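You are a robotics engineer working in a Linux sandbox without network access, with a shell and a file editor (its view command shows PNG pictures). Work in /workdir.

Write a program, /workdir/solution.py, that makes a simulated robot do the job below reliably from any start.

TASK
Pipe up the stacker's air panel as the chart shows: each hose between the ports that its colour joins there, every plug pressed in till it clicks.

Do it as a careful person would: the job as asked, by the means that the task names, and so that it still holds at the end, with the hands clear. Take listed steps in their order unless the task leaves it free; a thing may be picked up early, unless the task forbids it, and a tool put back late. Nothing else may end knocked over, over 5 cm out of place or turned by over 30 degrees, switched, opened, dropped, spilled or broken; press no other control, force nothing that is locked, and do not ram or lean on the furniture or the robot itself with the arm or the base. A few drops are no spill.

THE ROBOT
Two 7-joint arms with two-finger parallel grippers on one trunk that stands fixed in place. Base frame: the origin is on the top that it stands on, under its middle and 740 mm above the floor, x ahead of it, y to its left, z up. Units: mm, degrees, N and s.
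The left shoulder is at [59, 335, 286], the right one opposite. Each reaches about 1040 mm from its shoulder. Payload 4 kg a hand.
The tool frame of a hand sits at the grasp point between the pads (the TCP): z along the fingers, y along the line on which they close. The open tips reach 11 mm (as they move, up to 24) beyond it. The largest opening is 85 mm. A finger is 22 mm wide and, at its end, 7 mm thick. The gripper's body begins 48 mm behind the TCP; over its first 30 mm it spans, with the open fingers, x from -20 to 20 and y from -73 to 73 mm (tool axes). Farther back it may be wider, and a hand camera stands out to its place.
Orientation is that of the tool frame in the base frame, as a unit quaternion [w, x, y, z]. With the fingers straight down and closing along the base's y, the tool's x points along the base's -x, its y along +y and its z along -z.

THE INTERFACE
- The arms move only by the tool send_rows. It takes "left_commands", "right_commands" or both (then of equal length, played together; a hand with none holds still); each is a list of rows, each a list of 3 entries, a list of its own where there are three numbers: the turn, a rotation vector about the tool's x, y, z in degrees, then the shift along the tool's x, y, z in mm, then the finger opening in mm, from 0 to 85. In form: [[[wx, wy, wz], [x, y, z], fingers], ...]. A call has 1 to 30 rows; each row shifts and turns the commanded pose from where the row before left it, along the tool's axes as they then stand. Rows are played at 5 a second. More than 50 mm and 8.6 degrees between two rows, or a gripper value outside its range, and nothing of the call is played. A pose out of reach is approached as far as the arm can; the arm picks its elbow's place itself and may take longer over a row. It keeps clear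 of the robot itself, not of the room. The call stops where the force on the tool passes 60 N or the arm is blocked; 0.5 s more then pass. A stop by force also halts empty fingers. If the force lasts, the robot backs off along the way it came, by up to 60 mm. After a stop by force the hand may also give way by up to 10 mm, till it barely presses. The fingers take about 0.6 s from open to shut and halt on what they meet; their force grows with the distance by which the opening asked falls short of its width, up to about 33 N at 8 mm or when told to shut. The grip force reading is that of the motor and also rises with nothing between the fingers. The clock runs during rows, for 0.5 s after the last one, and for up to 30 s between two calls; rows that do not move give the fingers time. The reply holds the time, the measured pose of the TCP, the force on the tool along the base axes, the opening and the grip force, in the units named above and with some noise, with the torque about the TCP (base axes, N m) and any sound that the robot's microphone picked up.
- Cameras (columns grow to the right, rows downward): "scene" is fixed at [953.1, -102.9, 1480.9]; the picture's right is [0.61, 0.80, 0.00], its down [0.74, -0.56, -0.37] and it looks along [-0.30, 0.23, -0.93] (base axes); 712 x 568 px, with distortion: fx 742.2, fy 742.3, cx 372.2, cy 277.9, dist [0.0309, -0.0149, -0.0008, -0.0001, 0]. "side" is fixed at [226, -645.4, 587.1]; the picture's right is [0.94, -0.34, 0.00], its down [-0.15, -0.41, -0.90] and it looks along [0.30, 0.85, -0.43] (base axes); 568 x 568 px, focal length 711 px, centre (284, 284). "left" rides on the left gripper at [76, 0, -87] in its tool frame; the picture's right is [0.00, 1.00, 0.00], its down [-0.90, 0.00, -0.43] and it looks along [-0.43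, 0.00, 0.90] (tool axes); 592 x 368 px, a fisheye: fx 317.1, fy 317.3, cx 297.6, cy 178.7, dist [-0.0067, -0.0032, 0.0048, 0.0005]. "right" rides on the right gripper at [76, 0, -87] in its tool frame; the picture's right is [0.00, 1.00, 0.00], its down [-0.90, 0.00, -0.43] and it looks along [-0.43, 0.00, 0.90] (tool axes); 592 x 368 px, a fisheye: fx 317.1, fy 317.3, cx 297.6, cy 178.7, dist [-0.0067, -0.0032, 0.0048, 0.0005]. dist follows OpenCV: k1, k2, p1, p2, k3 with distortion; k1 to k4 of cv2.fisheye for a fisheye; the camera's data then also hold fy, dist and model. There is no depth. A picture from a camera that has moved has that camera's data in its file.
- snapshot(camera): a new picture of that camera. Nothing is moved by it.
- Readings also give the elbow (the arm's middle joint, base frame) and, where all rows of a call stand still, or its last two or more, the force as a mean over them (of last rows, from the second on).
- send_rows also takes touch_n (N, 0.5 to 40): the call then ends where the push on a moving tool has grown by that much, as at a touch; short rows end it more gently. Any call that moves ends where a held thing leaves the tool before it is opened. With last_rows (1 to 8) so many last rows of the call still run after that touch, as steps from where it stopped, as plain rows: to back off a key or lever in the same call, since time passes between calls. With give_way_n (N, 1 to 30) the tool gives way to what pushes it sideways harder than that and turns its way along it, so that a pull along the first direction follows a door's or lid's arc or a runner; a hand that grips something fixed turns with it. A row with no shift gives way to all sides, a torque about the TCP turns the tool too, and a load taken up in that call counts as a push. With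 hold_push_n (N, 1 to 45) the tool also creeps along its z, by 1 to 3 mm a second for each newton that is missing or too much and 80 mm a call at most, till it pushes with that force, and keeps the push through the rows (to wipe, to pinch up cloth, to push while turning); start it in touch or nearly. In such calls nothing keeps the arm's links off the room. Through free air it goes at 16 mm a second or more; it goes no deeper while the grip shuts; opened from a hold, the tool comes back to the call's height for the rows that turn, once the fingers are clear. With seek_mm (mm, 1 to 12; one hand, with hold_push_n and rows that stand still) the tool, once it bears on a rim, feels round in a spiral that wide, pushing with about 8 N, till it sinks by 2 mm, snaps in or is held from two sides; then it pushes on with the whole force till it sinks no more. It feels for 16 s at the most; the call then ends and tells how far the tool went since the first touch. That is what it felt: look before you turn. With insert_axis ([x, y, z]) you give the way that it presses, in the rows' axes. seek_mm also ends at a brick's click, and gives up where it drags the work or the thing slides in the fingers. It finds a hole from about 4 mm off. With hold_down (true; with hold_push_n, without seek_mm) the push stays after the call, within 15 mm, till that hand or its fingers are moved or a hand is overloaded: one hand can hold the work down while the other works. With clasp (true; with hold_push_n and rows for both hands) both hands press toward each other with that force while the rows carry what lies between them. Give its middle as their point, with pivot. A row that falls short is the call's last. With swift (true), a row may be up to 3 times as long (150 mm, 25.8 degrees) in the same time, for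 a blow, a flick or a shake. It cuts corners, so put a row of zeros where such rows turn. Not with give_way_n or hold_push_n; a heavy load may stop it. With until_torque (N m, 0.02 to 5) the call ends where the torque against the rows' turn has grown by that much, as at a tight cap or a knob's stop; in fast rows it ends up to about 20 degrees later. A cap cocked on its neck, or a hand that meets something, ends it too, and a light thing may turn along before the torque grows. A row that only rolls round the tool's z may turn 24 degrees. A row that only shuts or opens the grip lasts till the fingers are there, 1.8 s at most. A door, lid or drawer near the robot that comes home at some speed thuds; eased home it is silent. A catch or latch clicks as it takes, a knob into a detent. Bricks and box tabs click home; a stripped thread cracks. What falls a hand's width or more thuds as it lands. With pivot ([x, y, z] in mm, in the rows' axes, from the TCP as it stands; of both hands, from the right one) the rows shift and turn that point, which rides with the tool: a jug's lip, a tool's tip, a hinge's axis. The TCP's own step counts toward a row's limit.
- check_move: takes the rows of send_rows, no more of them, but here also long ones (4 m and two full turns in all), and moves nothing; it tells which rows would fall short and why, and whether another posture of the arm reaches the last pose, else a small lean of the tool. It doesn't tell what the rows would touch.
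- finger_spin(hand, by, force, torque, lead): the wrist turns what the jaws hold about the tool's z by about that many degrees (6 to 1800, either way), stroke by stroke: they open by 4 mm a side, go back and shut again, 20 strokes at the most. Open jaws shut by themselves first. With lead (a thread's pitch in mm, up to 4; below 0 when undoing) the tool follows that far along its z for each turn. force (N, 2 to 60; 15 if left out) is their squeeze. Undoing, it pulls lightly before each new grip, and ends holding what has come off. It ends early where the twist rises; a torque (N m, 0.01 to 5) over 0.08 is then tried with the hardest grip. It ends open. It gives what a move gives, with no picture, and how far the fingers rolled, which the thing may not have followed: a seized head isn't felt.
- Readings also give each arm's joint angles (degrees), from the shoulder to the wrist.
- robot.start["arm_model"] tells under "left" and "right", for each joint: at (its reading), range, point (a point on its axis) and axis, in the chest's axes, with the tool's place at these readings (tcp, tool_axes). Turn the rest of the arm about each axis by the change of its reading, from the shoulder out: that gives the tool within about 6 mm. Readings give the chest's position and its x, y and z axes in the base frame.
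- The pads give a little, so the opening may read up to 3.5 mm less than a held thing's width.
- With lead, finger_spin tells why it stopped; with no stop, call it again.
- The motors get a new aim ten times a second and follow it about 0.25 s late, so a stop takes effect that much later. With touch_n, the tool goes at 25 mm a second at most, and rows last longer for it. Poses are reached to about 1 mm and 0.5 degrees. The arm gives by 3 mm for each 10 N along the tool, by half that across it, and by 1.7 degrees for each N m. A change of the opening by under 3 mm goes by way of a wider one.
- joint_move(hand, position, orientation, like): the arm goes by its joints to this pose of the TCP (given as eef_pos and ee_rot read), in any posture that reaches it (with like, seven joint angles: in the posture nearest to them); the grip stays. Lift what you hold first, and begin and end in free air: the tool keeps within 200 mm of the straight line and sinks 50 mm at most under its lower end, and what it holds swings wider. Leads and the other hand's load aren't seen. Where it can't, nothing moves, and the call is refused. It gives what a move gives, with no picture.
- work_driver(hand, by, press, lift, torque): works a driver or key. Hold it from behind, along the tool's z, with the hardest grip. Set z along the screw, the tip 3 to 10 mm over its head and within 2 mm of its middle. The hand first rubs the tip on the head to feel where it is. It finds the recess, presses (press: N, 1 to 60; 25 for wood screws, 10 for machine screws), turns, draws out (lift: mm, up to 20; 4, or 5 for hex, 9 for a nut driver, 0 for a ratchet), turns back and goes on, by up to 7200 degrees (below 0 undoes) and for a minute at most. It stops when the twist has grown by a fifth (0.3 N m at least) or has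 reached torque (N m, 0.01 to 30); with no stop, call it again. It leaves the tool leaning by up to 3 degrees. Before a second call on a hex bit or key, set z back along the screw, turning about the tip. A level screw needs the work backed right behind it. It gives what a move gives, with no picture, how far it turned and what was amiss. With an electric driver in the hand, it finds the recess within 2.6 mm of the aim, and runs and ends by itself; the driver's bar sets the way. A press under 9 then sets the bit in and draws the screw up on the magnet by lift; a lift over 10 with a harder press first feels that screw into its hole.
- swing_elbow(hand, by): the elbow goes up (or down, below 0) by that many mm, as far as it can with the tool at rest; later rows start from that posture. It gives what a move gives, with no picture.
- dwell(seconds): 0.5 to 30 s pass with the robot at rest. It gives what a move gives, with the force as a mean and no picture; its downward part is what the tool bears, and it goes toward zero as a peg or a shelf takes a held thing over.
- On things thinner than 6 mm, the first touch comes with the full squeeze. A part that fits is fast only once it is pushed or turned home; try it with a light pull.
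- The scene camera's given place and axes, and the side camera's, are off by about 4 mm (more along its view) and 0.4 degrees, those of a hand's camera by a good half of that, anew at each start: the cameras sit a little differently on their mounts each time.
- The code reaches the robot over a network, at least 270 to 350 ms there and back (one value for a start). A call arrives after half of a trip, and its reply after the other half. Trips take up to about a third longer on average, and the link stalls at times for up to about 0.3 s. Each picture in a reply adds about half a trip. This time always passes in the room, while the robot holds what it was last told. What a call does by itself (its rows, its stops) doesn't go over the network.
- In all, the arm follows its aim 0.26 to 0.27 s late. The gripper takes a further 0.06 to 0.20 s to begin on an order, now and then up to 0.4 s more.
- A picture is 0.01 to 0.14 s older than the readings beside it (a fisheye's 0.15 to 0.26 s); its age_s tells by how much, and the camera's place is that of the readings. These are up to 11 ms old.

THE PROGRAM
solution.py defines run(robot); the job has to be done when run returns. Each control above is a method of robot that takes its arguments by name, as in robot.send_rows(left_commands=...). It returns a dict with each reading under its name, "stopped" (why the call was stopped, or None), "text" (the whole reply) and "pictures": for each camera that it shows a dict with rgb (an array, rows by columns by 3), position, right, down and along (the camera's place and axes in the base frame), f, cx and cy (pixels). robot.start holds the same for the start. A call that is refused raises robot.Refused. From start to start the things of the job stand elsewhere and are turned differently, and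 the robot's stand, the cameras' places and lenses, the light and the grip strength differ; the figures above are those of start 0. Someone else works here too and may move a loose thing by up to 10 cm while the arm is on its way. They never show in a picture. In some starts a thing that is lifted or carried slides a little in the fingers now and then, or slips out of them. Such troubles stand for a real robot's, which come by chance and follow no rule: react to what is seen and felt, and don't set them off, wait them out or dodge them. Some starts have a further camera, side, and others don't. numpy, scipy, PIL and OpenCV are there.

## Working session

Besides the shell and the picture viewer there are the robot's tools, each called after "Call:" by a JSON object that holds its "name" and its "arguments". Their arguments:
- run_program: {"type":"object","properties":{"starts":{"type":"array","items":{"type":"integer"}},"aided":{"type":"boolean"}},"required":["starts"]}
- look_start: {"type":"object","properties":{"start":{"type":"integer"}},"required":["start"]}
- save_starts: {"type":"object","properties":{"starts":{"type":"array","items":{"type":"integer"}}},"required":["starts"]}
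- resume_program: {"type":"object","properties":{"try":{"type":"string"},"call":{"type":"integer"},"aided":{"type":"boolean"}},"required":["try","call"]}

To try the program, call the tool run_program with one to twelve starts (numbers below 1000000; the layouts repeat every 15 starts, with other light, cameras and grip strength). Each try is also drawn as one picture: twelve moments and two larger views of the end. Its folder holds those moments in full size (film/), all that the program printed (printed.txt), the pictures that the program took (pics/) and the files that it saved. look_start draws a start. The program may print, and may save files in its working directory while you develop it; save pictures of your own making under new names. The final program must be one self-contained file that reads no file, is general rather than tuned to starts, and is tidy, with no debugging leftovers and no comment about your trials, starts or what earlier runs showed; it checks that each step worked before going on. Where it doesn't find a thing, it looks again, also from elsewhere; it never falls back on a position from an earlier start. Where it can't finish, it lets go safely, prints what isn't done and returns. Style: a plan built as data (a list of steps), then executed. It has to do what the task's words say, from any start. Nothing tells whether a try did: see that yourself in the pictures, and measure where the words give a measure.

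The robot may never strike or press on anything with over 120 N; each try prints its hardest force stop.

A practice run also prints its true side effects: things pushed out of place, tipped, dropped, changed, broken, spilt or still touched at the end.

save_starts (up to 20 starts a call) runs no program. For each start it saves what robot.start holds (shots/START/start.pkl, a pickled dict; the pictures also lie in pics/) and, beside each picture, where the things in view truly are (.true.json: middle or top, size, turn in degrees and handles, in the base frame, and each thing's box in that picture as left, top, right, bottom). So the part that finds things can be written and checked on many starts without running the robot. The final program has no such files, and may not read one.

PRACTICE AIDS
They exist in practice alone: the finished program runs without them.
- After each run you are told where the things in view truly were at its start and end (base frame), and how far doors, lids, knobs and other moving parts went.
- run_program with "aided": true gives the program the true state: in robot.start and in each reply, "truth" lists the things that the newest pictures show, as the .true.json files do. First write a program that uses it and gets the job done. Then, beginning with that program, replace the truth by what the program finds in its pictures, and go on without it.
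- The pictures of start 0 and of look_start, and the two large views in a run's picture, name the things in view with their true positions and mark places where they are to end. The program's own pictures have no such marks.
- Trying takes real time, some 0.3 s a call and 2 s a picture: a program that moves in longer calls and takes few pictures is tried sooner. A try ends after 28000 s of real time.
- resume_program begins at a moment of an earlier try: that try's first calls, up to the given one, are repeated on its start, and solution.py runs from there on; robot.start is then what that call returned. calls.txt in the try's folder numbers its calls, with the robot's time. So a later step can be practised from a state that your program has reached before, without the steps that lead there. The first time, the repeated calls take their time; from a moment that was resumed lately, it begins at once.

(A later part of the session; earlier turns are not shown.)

View /workdir/dev/m1.png

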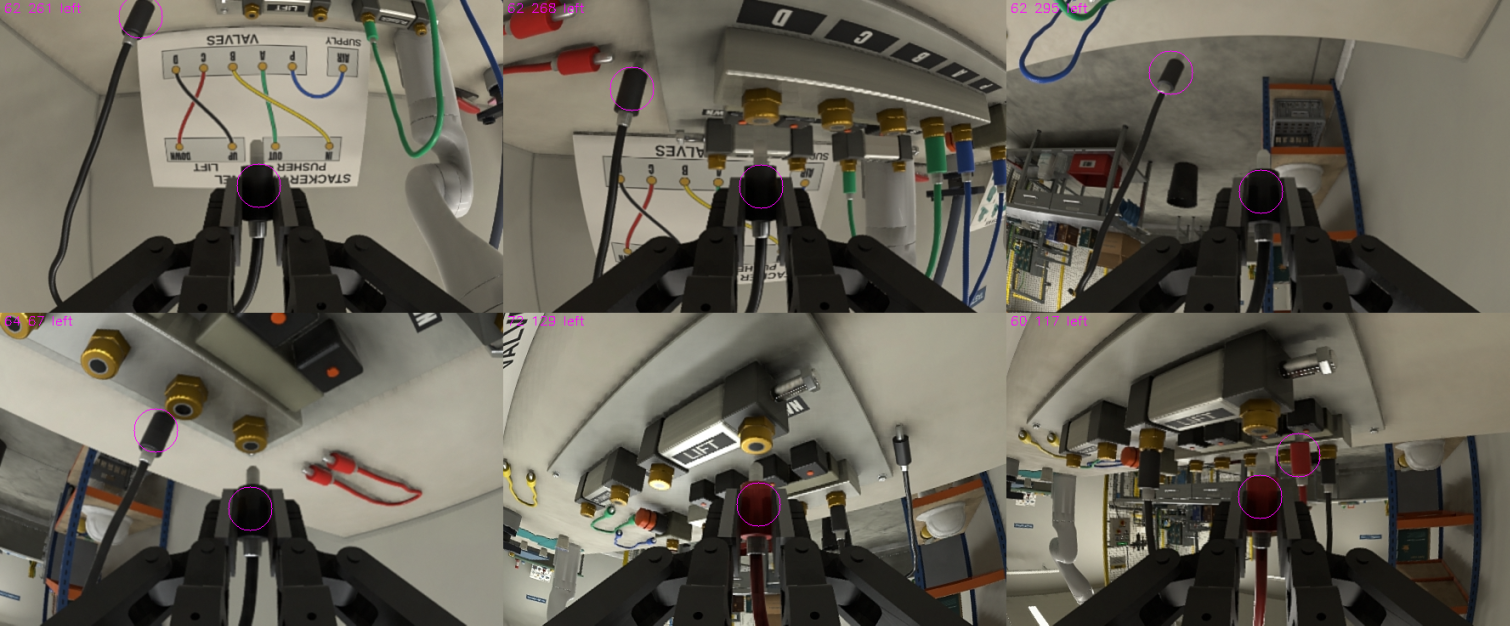

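```bash
cd /workdir/dev; wc -l src/*; cat src/00_head.py src/05_things.py src/10_geom.py src/20_arm.py src/30_room.py
```

```text
    45 src/00_head.py
    31 src/05_things.py
   145 src/10_geom.py
   137 src/20_arm.py
   237 src/30_room.py
   152 src/40_view.py
   123 src/45_panel.py
    86 src/48_outline.py
   165 src/50_plugs.py
    69 src/55_seek.py
    86 src/60_rig.py
   216 src/65_route.py
   555 src/70_plan.py
   239 src/75_watch.py
   344 src/80_job.py
  2630 total
"""Pipes up the stacker's air panel as its chart shows.

The panel, the chart and the hoses are found in the pictures.  Each hose is then
fitted in two steps: one plug is picked off the bench, turned nipple down and
pressed into its port, which leaves the springy hose standing as an arch; the
plug that hangs from the arch is then taken and pressed into the other port.

Units are mm, degrees, N and s; places are in the base frame unless named otherwise.
"""
import contextlib
import functools
import itertools
from dataclasses import dataclass, field, replace

import cv2
import numpy as np
from scipy.optimize import least_squares
from scipy.spatial import ConvexHull, cKDTree
from scipy.spatial.transform import Rotation

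UP = np.array([0.0, 0.0, 1.0])
HANDS = ("left", "right")
RNG = np.random.default_rng(1)


def other_hand(hand):
    return HANDS[hand == "left"]


class Setback(Exception):
    """A step did not work; it may be tried again from what is seen now."""


class Unreachable(Setback):
    """An arm has no way to where it should go."""


class Stuck(Setback):
    """Trying again at once would not help."""


class Refusal(Setback):
    """The robot refused a call, and nothing moved."""


# ---------------------------------------------------------------- the things of the job

# The panel's frame lies on the bench under port B: x runs along the valve row from
# P to D and y from that row toward the cylinders.  A port is given by its mouth.
PORTS = {
    "AIR": (-170.0, 0.0, 62.5), "P": (-90.0, 0.0, 48.5), "A": (-45.0, 0.0, 48.5), "B": (0.0, 0.0, 48.5),
    "C": (45.0, 0.0, 48.5), "D": (90.0, 0.0, 48.5), "IN": (-155.0, 150.0, 58.5), "OUT": (-65.0, 150.0, 58.5),
    "UP": (5.0, 150.0, 58.5), "DOWN": (95.0, 150.0, 58.5)}
BENCH_EDGE, WALL_DISTANCE = -165.0, 490.0  # the edge in front of the valve row; the walls behind and right of B
PANEL_MIDDLE = np.array([-35.0, 75.0, 45.0])
PANEL_BLOCKS = np.array([  # x from, x to, y from, y to, top
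    (-212, 142, -58, 208, 6), (-111, 111, -21, 21, 35), (-62, 92, 21, 75, 38), (-193, -151, -21, 73, 49),
    (-173, -55, 132, 168, 45), (-11, 107, 132, 168, 45), (-200, 134, 143, 157, 33)], float)

# The chart's frame lies on the bench under the middle of its lower edge, x to the right.
# Its dots are given to the right and up its leaning face.
CHART_DOTS = {
    "AIR": (-159, 70), "P": (-68, 70), "A": (-17, 70), "B": (34, 70), "C": (85, 70), "D": (136, 70),
    "IN": (-140, 216), "OUT": (-39, 216), "UP": (40, 216), "DOWN": (141, 216)}
CHART_HALF_WIDTH, CHART_DEPTH, CHART_HEIGHT, CHART_SLOPE = 210.0, 195.0, 266.0, np.radians(61)
CHART_FACE = np.array([[1, 0, 0], [0, np.cos(CHART_SLOPE), np.sin(CHART_SLOPE)]])

COLOURS = ("blue", "green", "yellow", "red", "black")

# A plug is given by the middle of its coloured sleeve and its axis toward the nipple.
SLEEVE_RADIUS, SLEEVE_HALF = 8.0, 13.0
NIPPLE_LENGTH, FERRULE_LENGTH = 12.0, 9.0
HOSE_RADIUS, HOSE_LENGTH = 3.0, 380.0
ARCH_SPAN = 73.0  # how far beside a seated plug the hose sets its other plug down


# ---------------------------------------------------------------- geometry

def norm(v):
    return np.linalg.norm(v, axis=-1)


def unit(v):
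    v = np.asarray(v, float)
    return v / (norm(v)[..., None] + 1e-12)


def dot(a, b):
    return (a * b).sum(-1)


def heading(degrees):
    """Level unit vectors at these compass angles."""
    a = np.radians(degrees)
    return np.stack([np.cos(a), np.sin(a), np.zeros_like(a)], -1)


def bearing(v):
    return np.degrees(np.arctan2(v[..., 1], v[..., 0]))


def wrap(degrees):
    return (degrees + 180.0) % 360.0 - 180.0


def angle_between(a, b):
    return np.degrees(np.arccos(np.clip(dot(unit(a), unit(b)), -1, 1)))


def frame(z, x):
    """Rotation matrices with this z axis and their x axis as near to x as can be."""
    z, x = np.broadcast_arrays(unit(z), np.asarray(x, float))
    x = unit(x - dot(x, z)[..., None] * z)
    return np.stack([x, np.cross(z, x), z], -1)


def turn(rotvec):
    """Rotation matrices for rotation vectors in degrees."""
    v = np.asarray(rotvec, float)
    return Rotation.from_rotvec(v.reshape(-1, 3), degrees=True).as_matrix().reshape(v.shape + (3,))


def turn_of(R):
    """Rotation vectors in degrees for rotation matrices."""
    return Rotation.from_matrix(R.reshape(-1, 3, 3)).as_rotvec(degrees=True).reshape(R.shape[:-1])


def apply(R, v):
    return (R @ np.asarray(v, float)[..., None])[..., 0]


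def transposed(R):
    return np.swapaxes(R, -1, -2)


def ramp(x, low, high):
    return np.clip((x - low) / (high - low), 0, 1)


def grid(*axes):
    """Every combination of the axes' values, as one flat array for each axis."""
    return [g.ravel() for g in np.meshgrid(*axes, indexing="ij")]


def line(a, b, n):
    return np.linspace(np.asarray(a, float), np.asarray(b, float), n)


@dataclass
class Pose:
    """A place and its axes; both may carry leading dimensions for many poses at once."""
    p: np.ndarray
    R: np.ndarray

    def __getitem__(self, i):
        return Pose(self.p[i], self.R[i])

    def __mul__(self, other):
        return Pose(self.p + apply(self.R, other.p), self.R @ other.R)

    @staticmethod
    def joined(poses):
        return Pose(np.concatenate([np.reshape(pose.p, (-1, 3)) for pose in poses]),
                    np.concatenate([np.reshape(pose.R, (-1, 3, 3)) for pose in poses]))

    def inverse(self):
        return Pose(-apply(transposed(self.R), self.p), transposed(self.R))

    def points(self, local):
        return np.asarray(local, float) @ transposed(self.R) + (self.p[..., None, :] if self.p.ndim > 1 else self.p)

    def local(self, points):
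        return (np.asarray(points, float) - self.p) @ self.R

    def shifted(self, by):
        p = self.p + by
        return Pose(p, np.broadcast_to(self.R, p.shape + (3,)))

    def backed(self, by):
        return self.shifted(-by * self.R[..., 2])

    def toward(self, other, share):
        """The poses at these shares of the straight way to the other."""
        share = np.asarray(share, float)[..., None]
        return Pose(self.p + share * (other.p - self.p), self.R @ turn(share * turn_of(self.R.T @ other.R)))


def steps_through(poses, mm, degrees):
    """The straight way from pose to pose in steps no longer than this, beginning with the first pose."""
    ways = [poses[0]]
    for a, b in itertools.pairwise(poses):
        count = int(max(1, np.ceil(norm(b.p - a.p) / mm), np.ceil(norm(turn_of(a.R.T @ b.R)) / degrees)))
        ways.append(a.toward(b, np.arange(1, count + 1) / count))
    return Pose.joined(ways)


def level_pose(x, y, yaw):
    return Pose(np.array([x, y, 0.0]), turn([0, 0, yaw]))


def small_pose(six):
    """The pose for a shift followed by a rotation vector."""
    return Pose(six[:3], turn(six[3:]))


def anneal(score, start, spread, rounds=12, size=120):
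    """The parameters with the highest score, by drawing ever closer round the best so far."""
    mean, root = np.array(start, float), np.diag(np.asarray(spread, float))
    best, best_score = mean, -np.inf
    for _ in range(rounds):
        trial = mean + RNG.standard_normal((size, len(mean))) @ root.T
        trial[0], trial[1] = best, mean
        scores = score(trial)
        order = np.argsort(-scores)[:size // 6]
        best, best_score = trial[order[0]], scores[order[0]]
        away = trial[order] - mean
        root = np.linalg.cholesky(0.75 * away.T @ away / len(order) + 0.25 * root @ root.T)
        mean = trial[order].mean(0)
    return best, best_score


# ---------------------------------------------------------------- the arms

def spin(axis, degrees):
    """Rotation matrices about one fixed axis."""
    k = np.cross(np.eye(3), axis)
    a = np.radians(degrees)[..., None, None]
    return np.eye(3) + np.sin(a) * k + (1 - np.cos(a)) * (k @ k)


def hand_spheres(opening):
    """Spheres (x, y, z, radius) in the tool frame that cover a hand; the pads come first."""
    h = opening / 2
    tip = finger_reach(opening)
    pads = [(x, s * (h + 3.5), tip - z, 3.7) for s in (-1, 1) for x in (-7.5, 0, 7.5) for z in (3.5, 13, 24)]
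    links = [(0, s * y, z, r) for s in (-1, 1) for y, z, r in (
        (h + 9, tip - 44, 12), (h + 20, tip - 52, 14), (h / 2 + 42, -50, 15), (h / 4 + 52, -70, 15),
        (h / 2 + 10, -52, 19), (18, -78, 26))]
    body = [(0, 0, z, 41) for z in (-115, -145, -175, -205, -235)]
    fittings = [(-39, y, z, 14) for y in (-10, 10) for z in (-90, -110)] + [(83, 0, -99, 20), (55, 0, -115, 9)]
    module = [(55, y, -150, 19) for y in (-30, 0, 30)]
    return np.array(pads + links + body + fittings + module)


PADS = 18
HAND_HULL = np.unique(ConvexHull([(x, side * y, z) for side in (1, -1) for xs, y, zs in (
    ((-11, 11), 24, (22,)), ((-15, 15), 73, (-42, -78)), ((102,), 14, (-86, -112)), ((73,), 47, (-135, -167)),
    ((-52,), 22, (-82,)), ((-52, 52), 42, (-350,))) for x in xs for z in zs]).equations.round(6), axis=0)
HAND_EYE = np.array([76.0, 0.0, -87.0])   # a hand camera's place in the tool frame
HAND_GAZE = np.array([-0.30, 0.0, 0.95])  # the middle of what it sees past the fingers


def finger_reach(opening):
    """How far the finger tips stand out beyond the TCP."""
    return 23.8 - 57.15 * (1 - np.sqrt(1 - ((opening / 2 - 5) / 57.15) ** 2))


class Arm:
    """The kinematics of one arm, for choosing postures and checking what its links pass."""

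    LINK_RADII = np.array([60, 60, 75, 56, 54, 54, 64, 48])
    ROOT_RADIUS = 52.0  # of the upper arm next to the shoulder, where it is cranked to one side
    ROOT_PLACES = np.array([(50, 25), (85, 22), (120, 12), (155, 0)], float)
    SWIVELS = np.array([-60, -35, -15, 0, 15, 35, 60])

    def __init__(self, model, chest):
        self.axes = np.array(model["axis"]) @ chest.R.T
        self.joints = chest.points(model["point"])
        self.tool = chest * Pose(np.array(model["tcp"]), np.array(model["tool_axes"]).T)
        self.at = np.array(model["at"])
        self.low, self.high = np.array(model["range"]).T
        _, axes, self.straight = self.chain(np.zeros(7))
        self.signs = np.sign([axes[i, 1 if i % 2 else 2] for i in range(7)])
        self.shoulder = np.append(self.joints[0, :2], self.joints[1, 2])
        self.upper, self.fore = norm(self.joints[3] - self.joints[1]), norm(self.joints[5] - self.joints[3])
        self.hand = norm(self.tool.p - self.joints[5])

    def chain(self, q):
        """The joints' places and axes and the tool's pose at these joint angles."""
        R = np.broadcast_to(np.eye(3), q.shape[:-1] + (3, 3))
        t = np.zeros(q.shape[:-1] + (3,))
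        places, axes = [], []
        for i in range(7):
            places.append(R @ self.joints[i] + t)
            axes.append(R @ self.axes[i])
            R = R @ spin(unit(self.axes[i]), q[..., i] - self.at[i])
            t = places[-1] - R @ self.joints[i]
        return np.stack(places, -2), np.stack(axes, -2), Pose(R @ self.tool.p + t, R @ self.tool.R)

    def links(self, q):
        """The centres of the spheres that cover the links, those for the upper arm's root, and the tool's pose."""
        places, axes, tool = self.chain(q)
        shoulder, elbow, wrist = places[..., 1, :], places[..., 3, :], places[..., 5, :]
        centres = [shoulder + s * (elbow - shoulder) for s in (0.45, 0.72, 1)]
        centres += [elbow + s * (wrist - elbow) for s in (0.28, 0.52, 0.76, 1)]
        root = self.shoulder + self.ROOT_PLACES @ np.stack([unit(elbow - shoulder), axes[..., 1, :]], -2)
        return np.stack(centres + [wrist + 50 * tool.R[..., 2]], -2), root, tool

    def follow(self, q, goal, steps=3):
        """The joint angles nearest to q that reach the goal, and whether they do."""
        q = np.array(q, float)
        for step in range(steps + 1):
            places, axes, tool = self.chain(q)
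            twist = 0.5 * np.cross(tool.R, goal.R, axis=-2).sum(-1)
            miss = np.concatenate([goal.p - tool.p, 300 * twist], -1)
            if step == steps:
                return q, norm(miss) < 3
            J = np.concatenate([np.cross(axes, tool.p[..., None, :] - places), 300 * axes], -1)
            q += np.degrees(apply(J, np.linalg.solve(transposed(J) @ J + 40 * np.eye(6), miss[..., None])[..., 0]))

    def spare(self, tools):
        """How much farther than to these poses the arm would reach if it were quite straight."""
        return self.upper + self.fore - norm(tools.backed(self.hand).p - self.shoulder)

    def margin(self, q):
        """Degrees left to the nearest joint limit; a nearly straight elbow or wrist counts as one."""
        limits = np.minimum(q - self.low, self.high - q).min(-1)
        return np.min([limits, (q[..., 3] - 12) / 1.5, 3.5 + 1.5 * np.abs(q[..., 5])], 0)

    @staticmethod
    def between(start, end):
        """A posture about halfway between two, at which the wrist isn't straight."""
        postures = start + np.array([[0.5], [0.4], [0.6], [0.3], [0.7]]) * (end - start)
        return postures[np.minimum(np.abs(postures[:, 5]), 12).argmax()]

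    def postures(self, goals, margin=6):
        """The postures that reach the goals, as (index of the goal, joint angles)."""
        index, swivel = grid(np.arange(len(goals.p)), self.SWIVELS)
        reach = (goals.p - self.hand * goals.R[..., 2] - self.shoulder)[index]
        span = norm(reach)
        near = (span < self.upper + self.fore - 3) & (span > 240)
        index, swivel, reach, span = index[near], swivel[near], reach[near], span[near]
        if not len(index):
            return index, np.zeros((0, 7))
        side = frame(reach, UP)
        along = (self.upper ** 2 - self.fore ** 2 + span ** 2) / (2 * span)
        out = np.sqrt(np.maximum(self.upper ** 2 - along ** 2, 1))
        elbow = apply(side, heading(swivel) * out[:, None] + UP * along[:, None])
        y_axis = np.array([0.0, 1.0, 0.0])
        found = []
        for lean in (1, -1):
            q1, q2 = bearing(lean * elbow), lean * angle_between(elbow, UP)
            R = spin(UP, q1) @ spin(y_axis, q2)
            forearm = apply(transposed(R), reach - elbow)
            q3, q4 = bearing(self.signs[3] * forearm), self.signs[3] * angle_between(forearm, UP)
            rest = transposed(R @ spin(UP, q3) @ spin(y_axis, q4)) @ goals.R[index] @ self.straight.R.T
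            for bend in (1, -1):
                q5, q6 = bearing(bend * rest[..., 2]), bend * angle_between(rest[..., 2], UP)
                q7 = bearing((transposed(spin(UP, q5) @ spin(y_axis, q6)) @ rest)[..., 0])
                found.append(wrap(np.stack([q1, q2, q3, q4, q5, q6, q7], -1) * self.signs))
        index, q = np.tile(index, 4), np.concatenate(found)
        keep = self.margin(q) > margin - 4
        index = index[keep]
        q, reached = self.follow(q[keep], goals[index])
        keep = reached & (self.margin(q) > margin)
        return index[keep], q[keep]


# ---------------------------------------------------------------- hoses, and what must not be hit

@dataclass(eq=False)
class Plug:
    """A plug by the middle of its sleeve and its axis toward the nipple."""
    colour: str
    middle: np.ndarray
    axis: np.ndarray
    match: float = 0.0      # how well it explains the pictures, about 1 at best
    port: str = None        # where it is seated
    tugged: bool = False    # whether a pull may have unlatched it there
    views: list = ()        # the hand pictures that it was measured in, the newest last
    misfit: float = 0.0     # of its edges in these
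    agreed: bool = False    # whether each of them bears it out
    flat: bool = False      # whether it was measured as lying flat

    def at(self, along):
        return self.middle + np.multiply.outer(along, self.axis)

    @property
    def lying(self):
        return abs(self.axis[2]) < 0.6

    def frames(self, rolls):
        """Poses with z toward the nipple: x is up at roll 0 if it lies, or at that compass angle if it stands."""
        R = frame(self.axis, UP if self.lying else [1, 0, 0]) @ spin(UP, -np.asarray(rolls, float))
        return Pose(np.broadcast_to(self.middle, R.shape[:-1]), R)


GUESSED = 0.5       # the match of a plug that is only expected to be somewhere
CLEAR_MATCH = 0.62  # and that of one that isn't in doubt


def apart(plugs, gap=14.0):
    """These plugs without those that are about where an earlier one is."""
    kept = []
    for plug in plugs:
        if all(norm(plug.middle - other.middle) > gap for other in kept):
            kept.append(plug)
    return kept


def hose_curves(a, b, sways, count=48):
    """Points along a hose from plug a to plug b; each sway shifts the two handles of its curve."""
    t = np.linspace(0, 1, count)[:, None]
    near, far = 3 * t * (1 - t) ** 2, 3 * t * t * (1 - t)
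    back = -SLEEVE_HALF - FERRULE_LENGTH
    chord = ((1 - t) ** 3 + near) * a.at(back) + (far + t ** 3) * b.at(back)
    chord = chord + near * sways[:, None, 0] + far * sways[:, None, 1]
    rise = -near * a.axis - far * b.axis
    handle = np.full((len(sways), 1, 1), 200.0)
    for _ in range(4):
        length = norm(np.diff(chord + handle * rise, axis=1)).sum(1)
        handle = np.clip(handle + (HOSE_LENGTH - length[:, None, None]) / 1.4, 20, 300)
    return np.maximum(chord + handle * rise, [-np.inf, -np.inf, HOSE_RADIUS])


@dataclass
class Hose:
    colour: str
    plugs: list = field(default_factory=list)
    ports: list = ()  # those that it is to join
    sway: np.ndarray = field(default_factory=lambda: np.zeros((2, 3)))

    @property
    def seated(self):
        return [plug for plug in self.plugs if plug.port]

    @property
    def loose(self):
        return [plug for plug in self.plugs if not plug.port]

    @property
    def fitted(self):
        return sum(not plug.tugged for plug in self.seated) == 2

    def other(self, plug):
        return next((p for p in self.plugs if p is not plug), None)

    def side(self, plug):
        """1 if the hose turns right as it leaves this lying plug, seen from the nipple and from above; else 0."""
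        return int(len(self.plugs) == 2 and plug.frames(0).local(self.other(plug).middle)[1] < 0)

    def curve(self):
        """Points along it; only up from its port if it has one and the other plug is unknown."""
        if len(self.plugs) == 2:
            return hose_curves(*self.plugs, self.sway[None])[0]
        return self.seated[0].at(-np.arange(22, 180, 8)) if self.seated else np.zeros((0, 3))

    def beads(self, but=None):
        """Rows of (x, y, z, stiffness, berth) that outline it, leaving out one plug and the hose next to that.

        The berth is the room to leave round a hose that is plugged in, and below zero for other beads.
        """
        curve = self.curve()
        stiffness, kept, rows = np.ones(len(curve)), np.ones(len(curve), bool), []
        berth = np.full(len(curve), -1.0 if not self.seated else 0.0 if but else 20.0 if len(self.plugs) == 2 else 90.0)
        for plug in self.plugs:
            away = norm(curve - plug.middle)
            if plug is but:
                kept &= away > 60
                continue
            firm = 8.0 if plug.port else 3.0
            along, angle = grid([-19, -10, -3, 4, 11], np.arange(0, 360, 60))
            ring = (heading(angle) * np.where(along < -SLEEVE_HALF, 2, 5)[:, None]) @ plug.frames(0).R.T
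            rows.append(np.hstack([plug.at(along) + ring, np.tile([firm, -1.0], (len(ring), 1))]))
            stiffness = np.maximum(stiffness, firm * ramp(away, 75, 20))
            berth *= 0.3 + 0.7 * ramp(away, 40, 150)
            if self.seated and not but and plug.views and plug.match < CLEAR_MATCH:
                rows.append(Hose(self.colour, self.seated).beads())
        return np.concatenate(rows + [np.column_stack([curve, stiffness, berth])[kept], np.zeros((0, 5))])


class Cloud:
    """Beads as thick as a hose, and the cost of coming near them."""

    def __init__(self, *beads):
        self.beads = np.concatenate([[[0, 0, -1e3, 0, 0]], *beads])
        self.tree = cKDTree(self.beads[:, :3])
        self.arches = np.float32(self.beads[self.beads[:, 4] >= 0][::2])

    def cost(self, points, radii, wanted):
        """For sets of spheres along the last axis: about 1 for a touch of a soft hose."""
        far = np.max(radii) + wanted + HOSE_RADIUS
        gap, index = np.full(points.shape[:-1], np.inf), np.zeros(points.shape[:-1], int)
        if len(self.beads) > 1:
            near = ((points > self.beads[1:, :3].min(0) - far) & (points < self.beads[1:, :3].max(0) + far)).all(-1)
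            gap[near], index[near] = self.tree.query(points[near], distance_upper_bound=far)
        return (self.beads[index % len(self.beads), 3] * shortfall(gap - radii - HOSE_RADIUS, wanted)).max(-1)

    def hurdle(self, a, b):
        """The height of the plugged-in hoses that stand across the line between two places."""
        flat = np.array([1, 1, 0])
        return self.arches[capsule_gap(self.arches[:, :3] * flat, a * flat, b * flat, 10) < 0, 2].max(initial=0)

    def clearance(self, tools):
        """How far the hand's hull stays outside the berths of the hoses that are plugged in."""
        normals = np.float32(HAND_HULL[:, :3] @ transposed(tools.R))
        offsets = np.float32(HAND_HULL[:, 3] - apply(normals, tools.p))
        return ((normals @ self.arches[:, :3].T + offsets[..., None]).max(-2) - self.arches[:, 4]).min(-1)


def snag_cost(clearance):
    """A hose that the hand only brushes slides off again; one that gets deep in may catch and pull its plugs out."""
    return np.maximum(0, -clearance / 16) ** 3


def shortfall(gap, wanted):
    """Zero for a gap as wide as wanted, one for a touch, and more beyond."""
    return np.maximum(0, 1 - gap / wanted) ** 2


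def capsule_gap(points, a, b, radius):
    share = np.clip((points - a) @ (b - a) / ((b - a) @ (b - a)), 0, 1)
    return norm(points - a - share[..., None] * (b - a)) - radius


class Room:
    """All that is known of the surroundings, with distances to it."""

    def __init__(self):
        self.panel = None
        self.chart = None
        self.hoses = {colour: Hose(colour) for colour in COLOURS}
        self.robot = []  # capsules of the mast, the arms' feet and the resting arm
        self.area = None  # the hull round the panel and the hoses: the bench is free of other things there

    def claim(self, points):
        """Adds these places to the work area."""
        known = [] if self.area is None else [self.area.points[self.area.vertices]]
        self.area = ConvexHull(np.concatenate(known + [np.reshape(points, (-1, 3))[:, :2]]))

    def outside(self, points):
        """How far these places are outside the work area."""
        if self.area is None:
            return np.full(points.shape[:-1], np.inf)
        return (points[..., :2] @ self.area.equations[:, :2].T + self.area.equations[:, 2]).max(-1)

    def port(self, name):
        return self.panel.points(PORTS[name])

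    def seated(self, colour, port):
        """The plug as it sits in this port."""
        return Plug(colour, self.port(port) + SLEEVE_HALF * UP, -UP, 1.0, port)

    def cloud(self, but=None):
        """All hoses but the one of this colour."""
        return Cloud(*(hose.beads() for hose in self.hoses.values() if hose.colour != but))

    def edge_gap(self, points):
        """How far these places are inside the bench's front edge."""
        return self.panel.local(points)[..., 1] - BENCH_EDGE

    def may_hold_plug(self, points):
        """Whether these places are on or over the bench, within reach and not inside anything."""
        inside = (self.edge_gap(points) > -40) & (self.panel.local(points)[..., :2].max(-1) < WALL_DISTANCE)
        free = (self.bench_gap(points + 8 * UP) > 4) & (self.chart is None or self.chart_gap(points) > 0)
        return inside & free & (norm(points) < 1200)

    def bench_gap(self, points):
        """Distances to the bench top and the panel."""
        gap = points[..., 2].copy()
        if self.panel is not None:
            near = (gap < 130) & (norm(points[..., :2] - self.panel.points(PANEL_MIDDLE)[:2]) < 300)
            x, y, z = self.panel.local(points[near]).astype(np.float32).T[..., None]
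            b, ports = np.float32(PANEL_BLOCKS.T), np.float32(list(PORTS.values())).T
            flat = np.hypot(np.maximum(0, np.maximum(b[0] - x, x - b[1])), np.maximum(0, np.maximum(b[2] - y, y - b[3])))
            flat = np.hstack([flat, np.maximum(0, np.hypot(x - ports[0], y - ports[1]) - 9)])
            over = z - np.append(b[4], ports[2])
            gap[near] = np.minimum(gap[near], np.where(flat > 0, np.hypot(flat, np.maximum(over, 0)), over).min(-1))
        return gap

    def ground(self, points):
        """The height of whatever is under a plug that stands at these places."""
        x, y, _ = np.moveaxis(self.panel.local(points), -1, 0)[..., None]
        b = PANEL_BLOCKS.T
        return (b[4] * ((x > b[0] - 4) & (x < b[1] + 4) & (y > b[2] - 4) & (y < b[3] + 4))).max(-1)

    def chart_gap(self, points):
        """Distances to the chart's easel; until it is found, to all places where it could stand."""
        if self.chart is not None:
            foot, half = self.chart, CHART_HALF_WIDTH
        else:
            foot, half = Pose(self.panel.points([0, 225, 0]), self.panel.R), 340
        x, y, z = np.moveaxis(foot.local(points), -1, 0)
        faces = np.stack([np.maximum(z * np.cos(CHART_SLOPE) - y * np.sin(CHART_SLOPE), z - CHART_HEIGHT),
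                          np.abs(x) - half, y - CHART_DEPTH], -1)
        return norm(np.maximum(faces, 0)) + np.minimum(faces.max(-1), 0)

    def far_gap(self, points):
        """Distances to the things that are to be given a wide berth."""
        gaps = [capsule_gap(points, *capsule) for capsule in self.robot]
        if self.panel is not None:
            gaps += [self.chart_gap(points), WALL_DISTANCE - self.panel.local(points)[..., :2].max(-1)]
        return np.min(gaps, 0)
```

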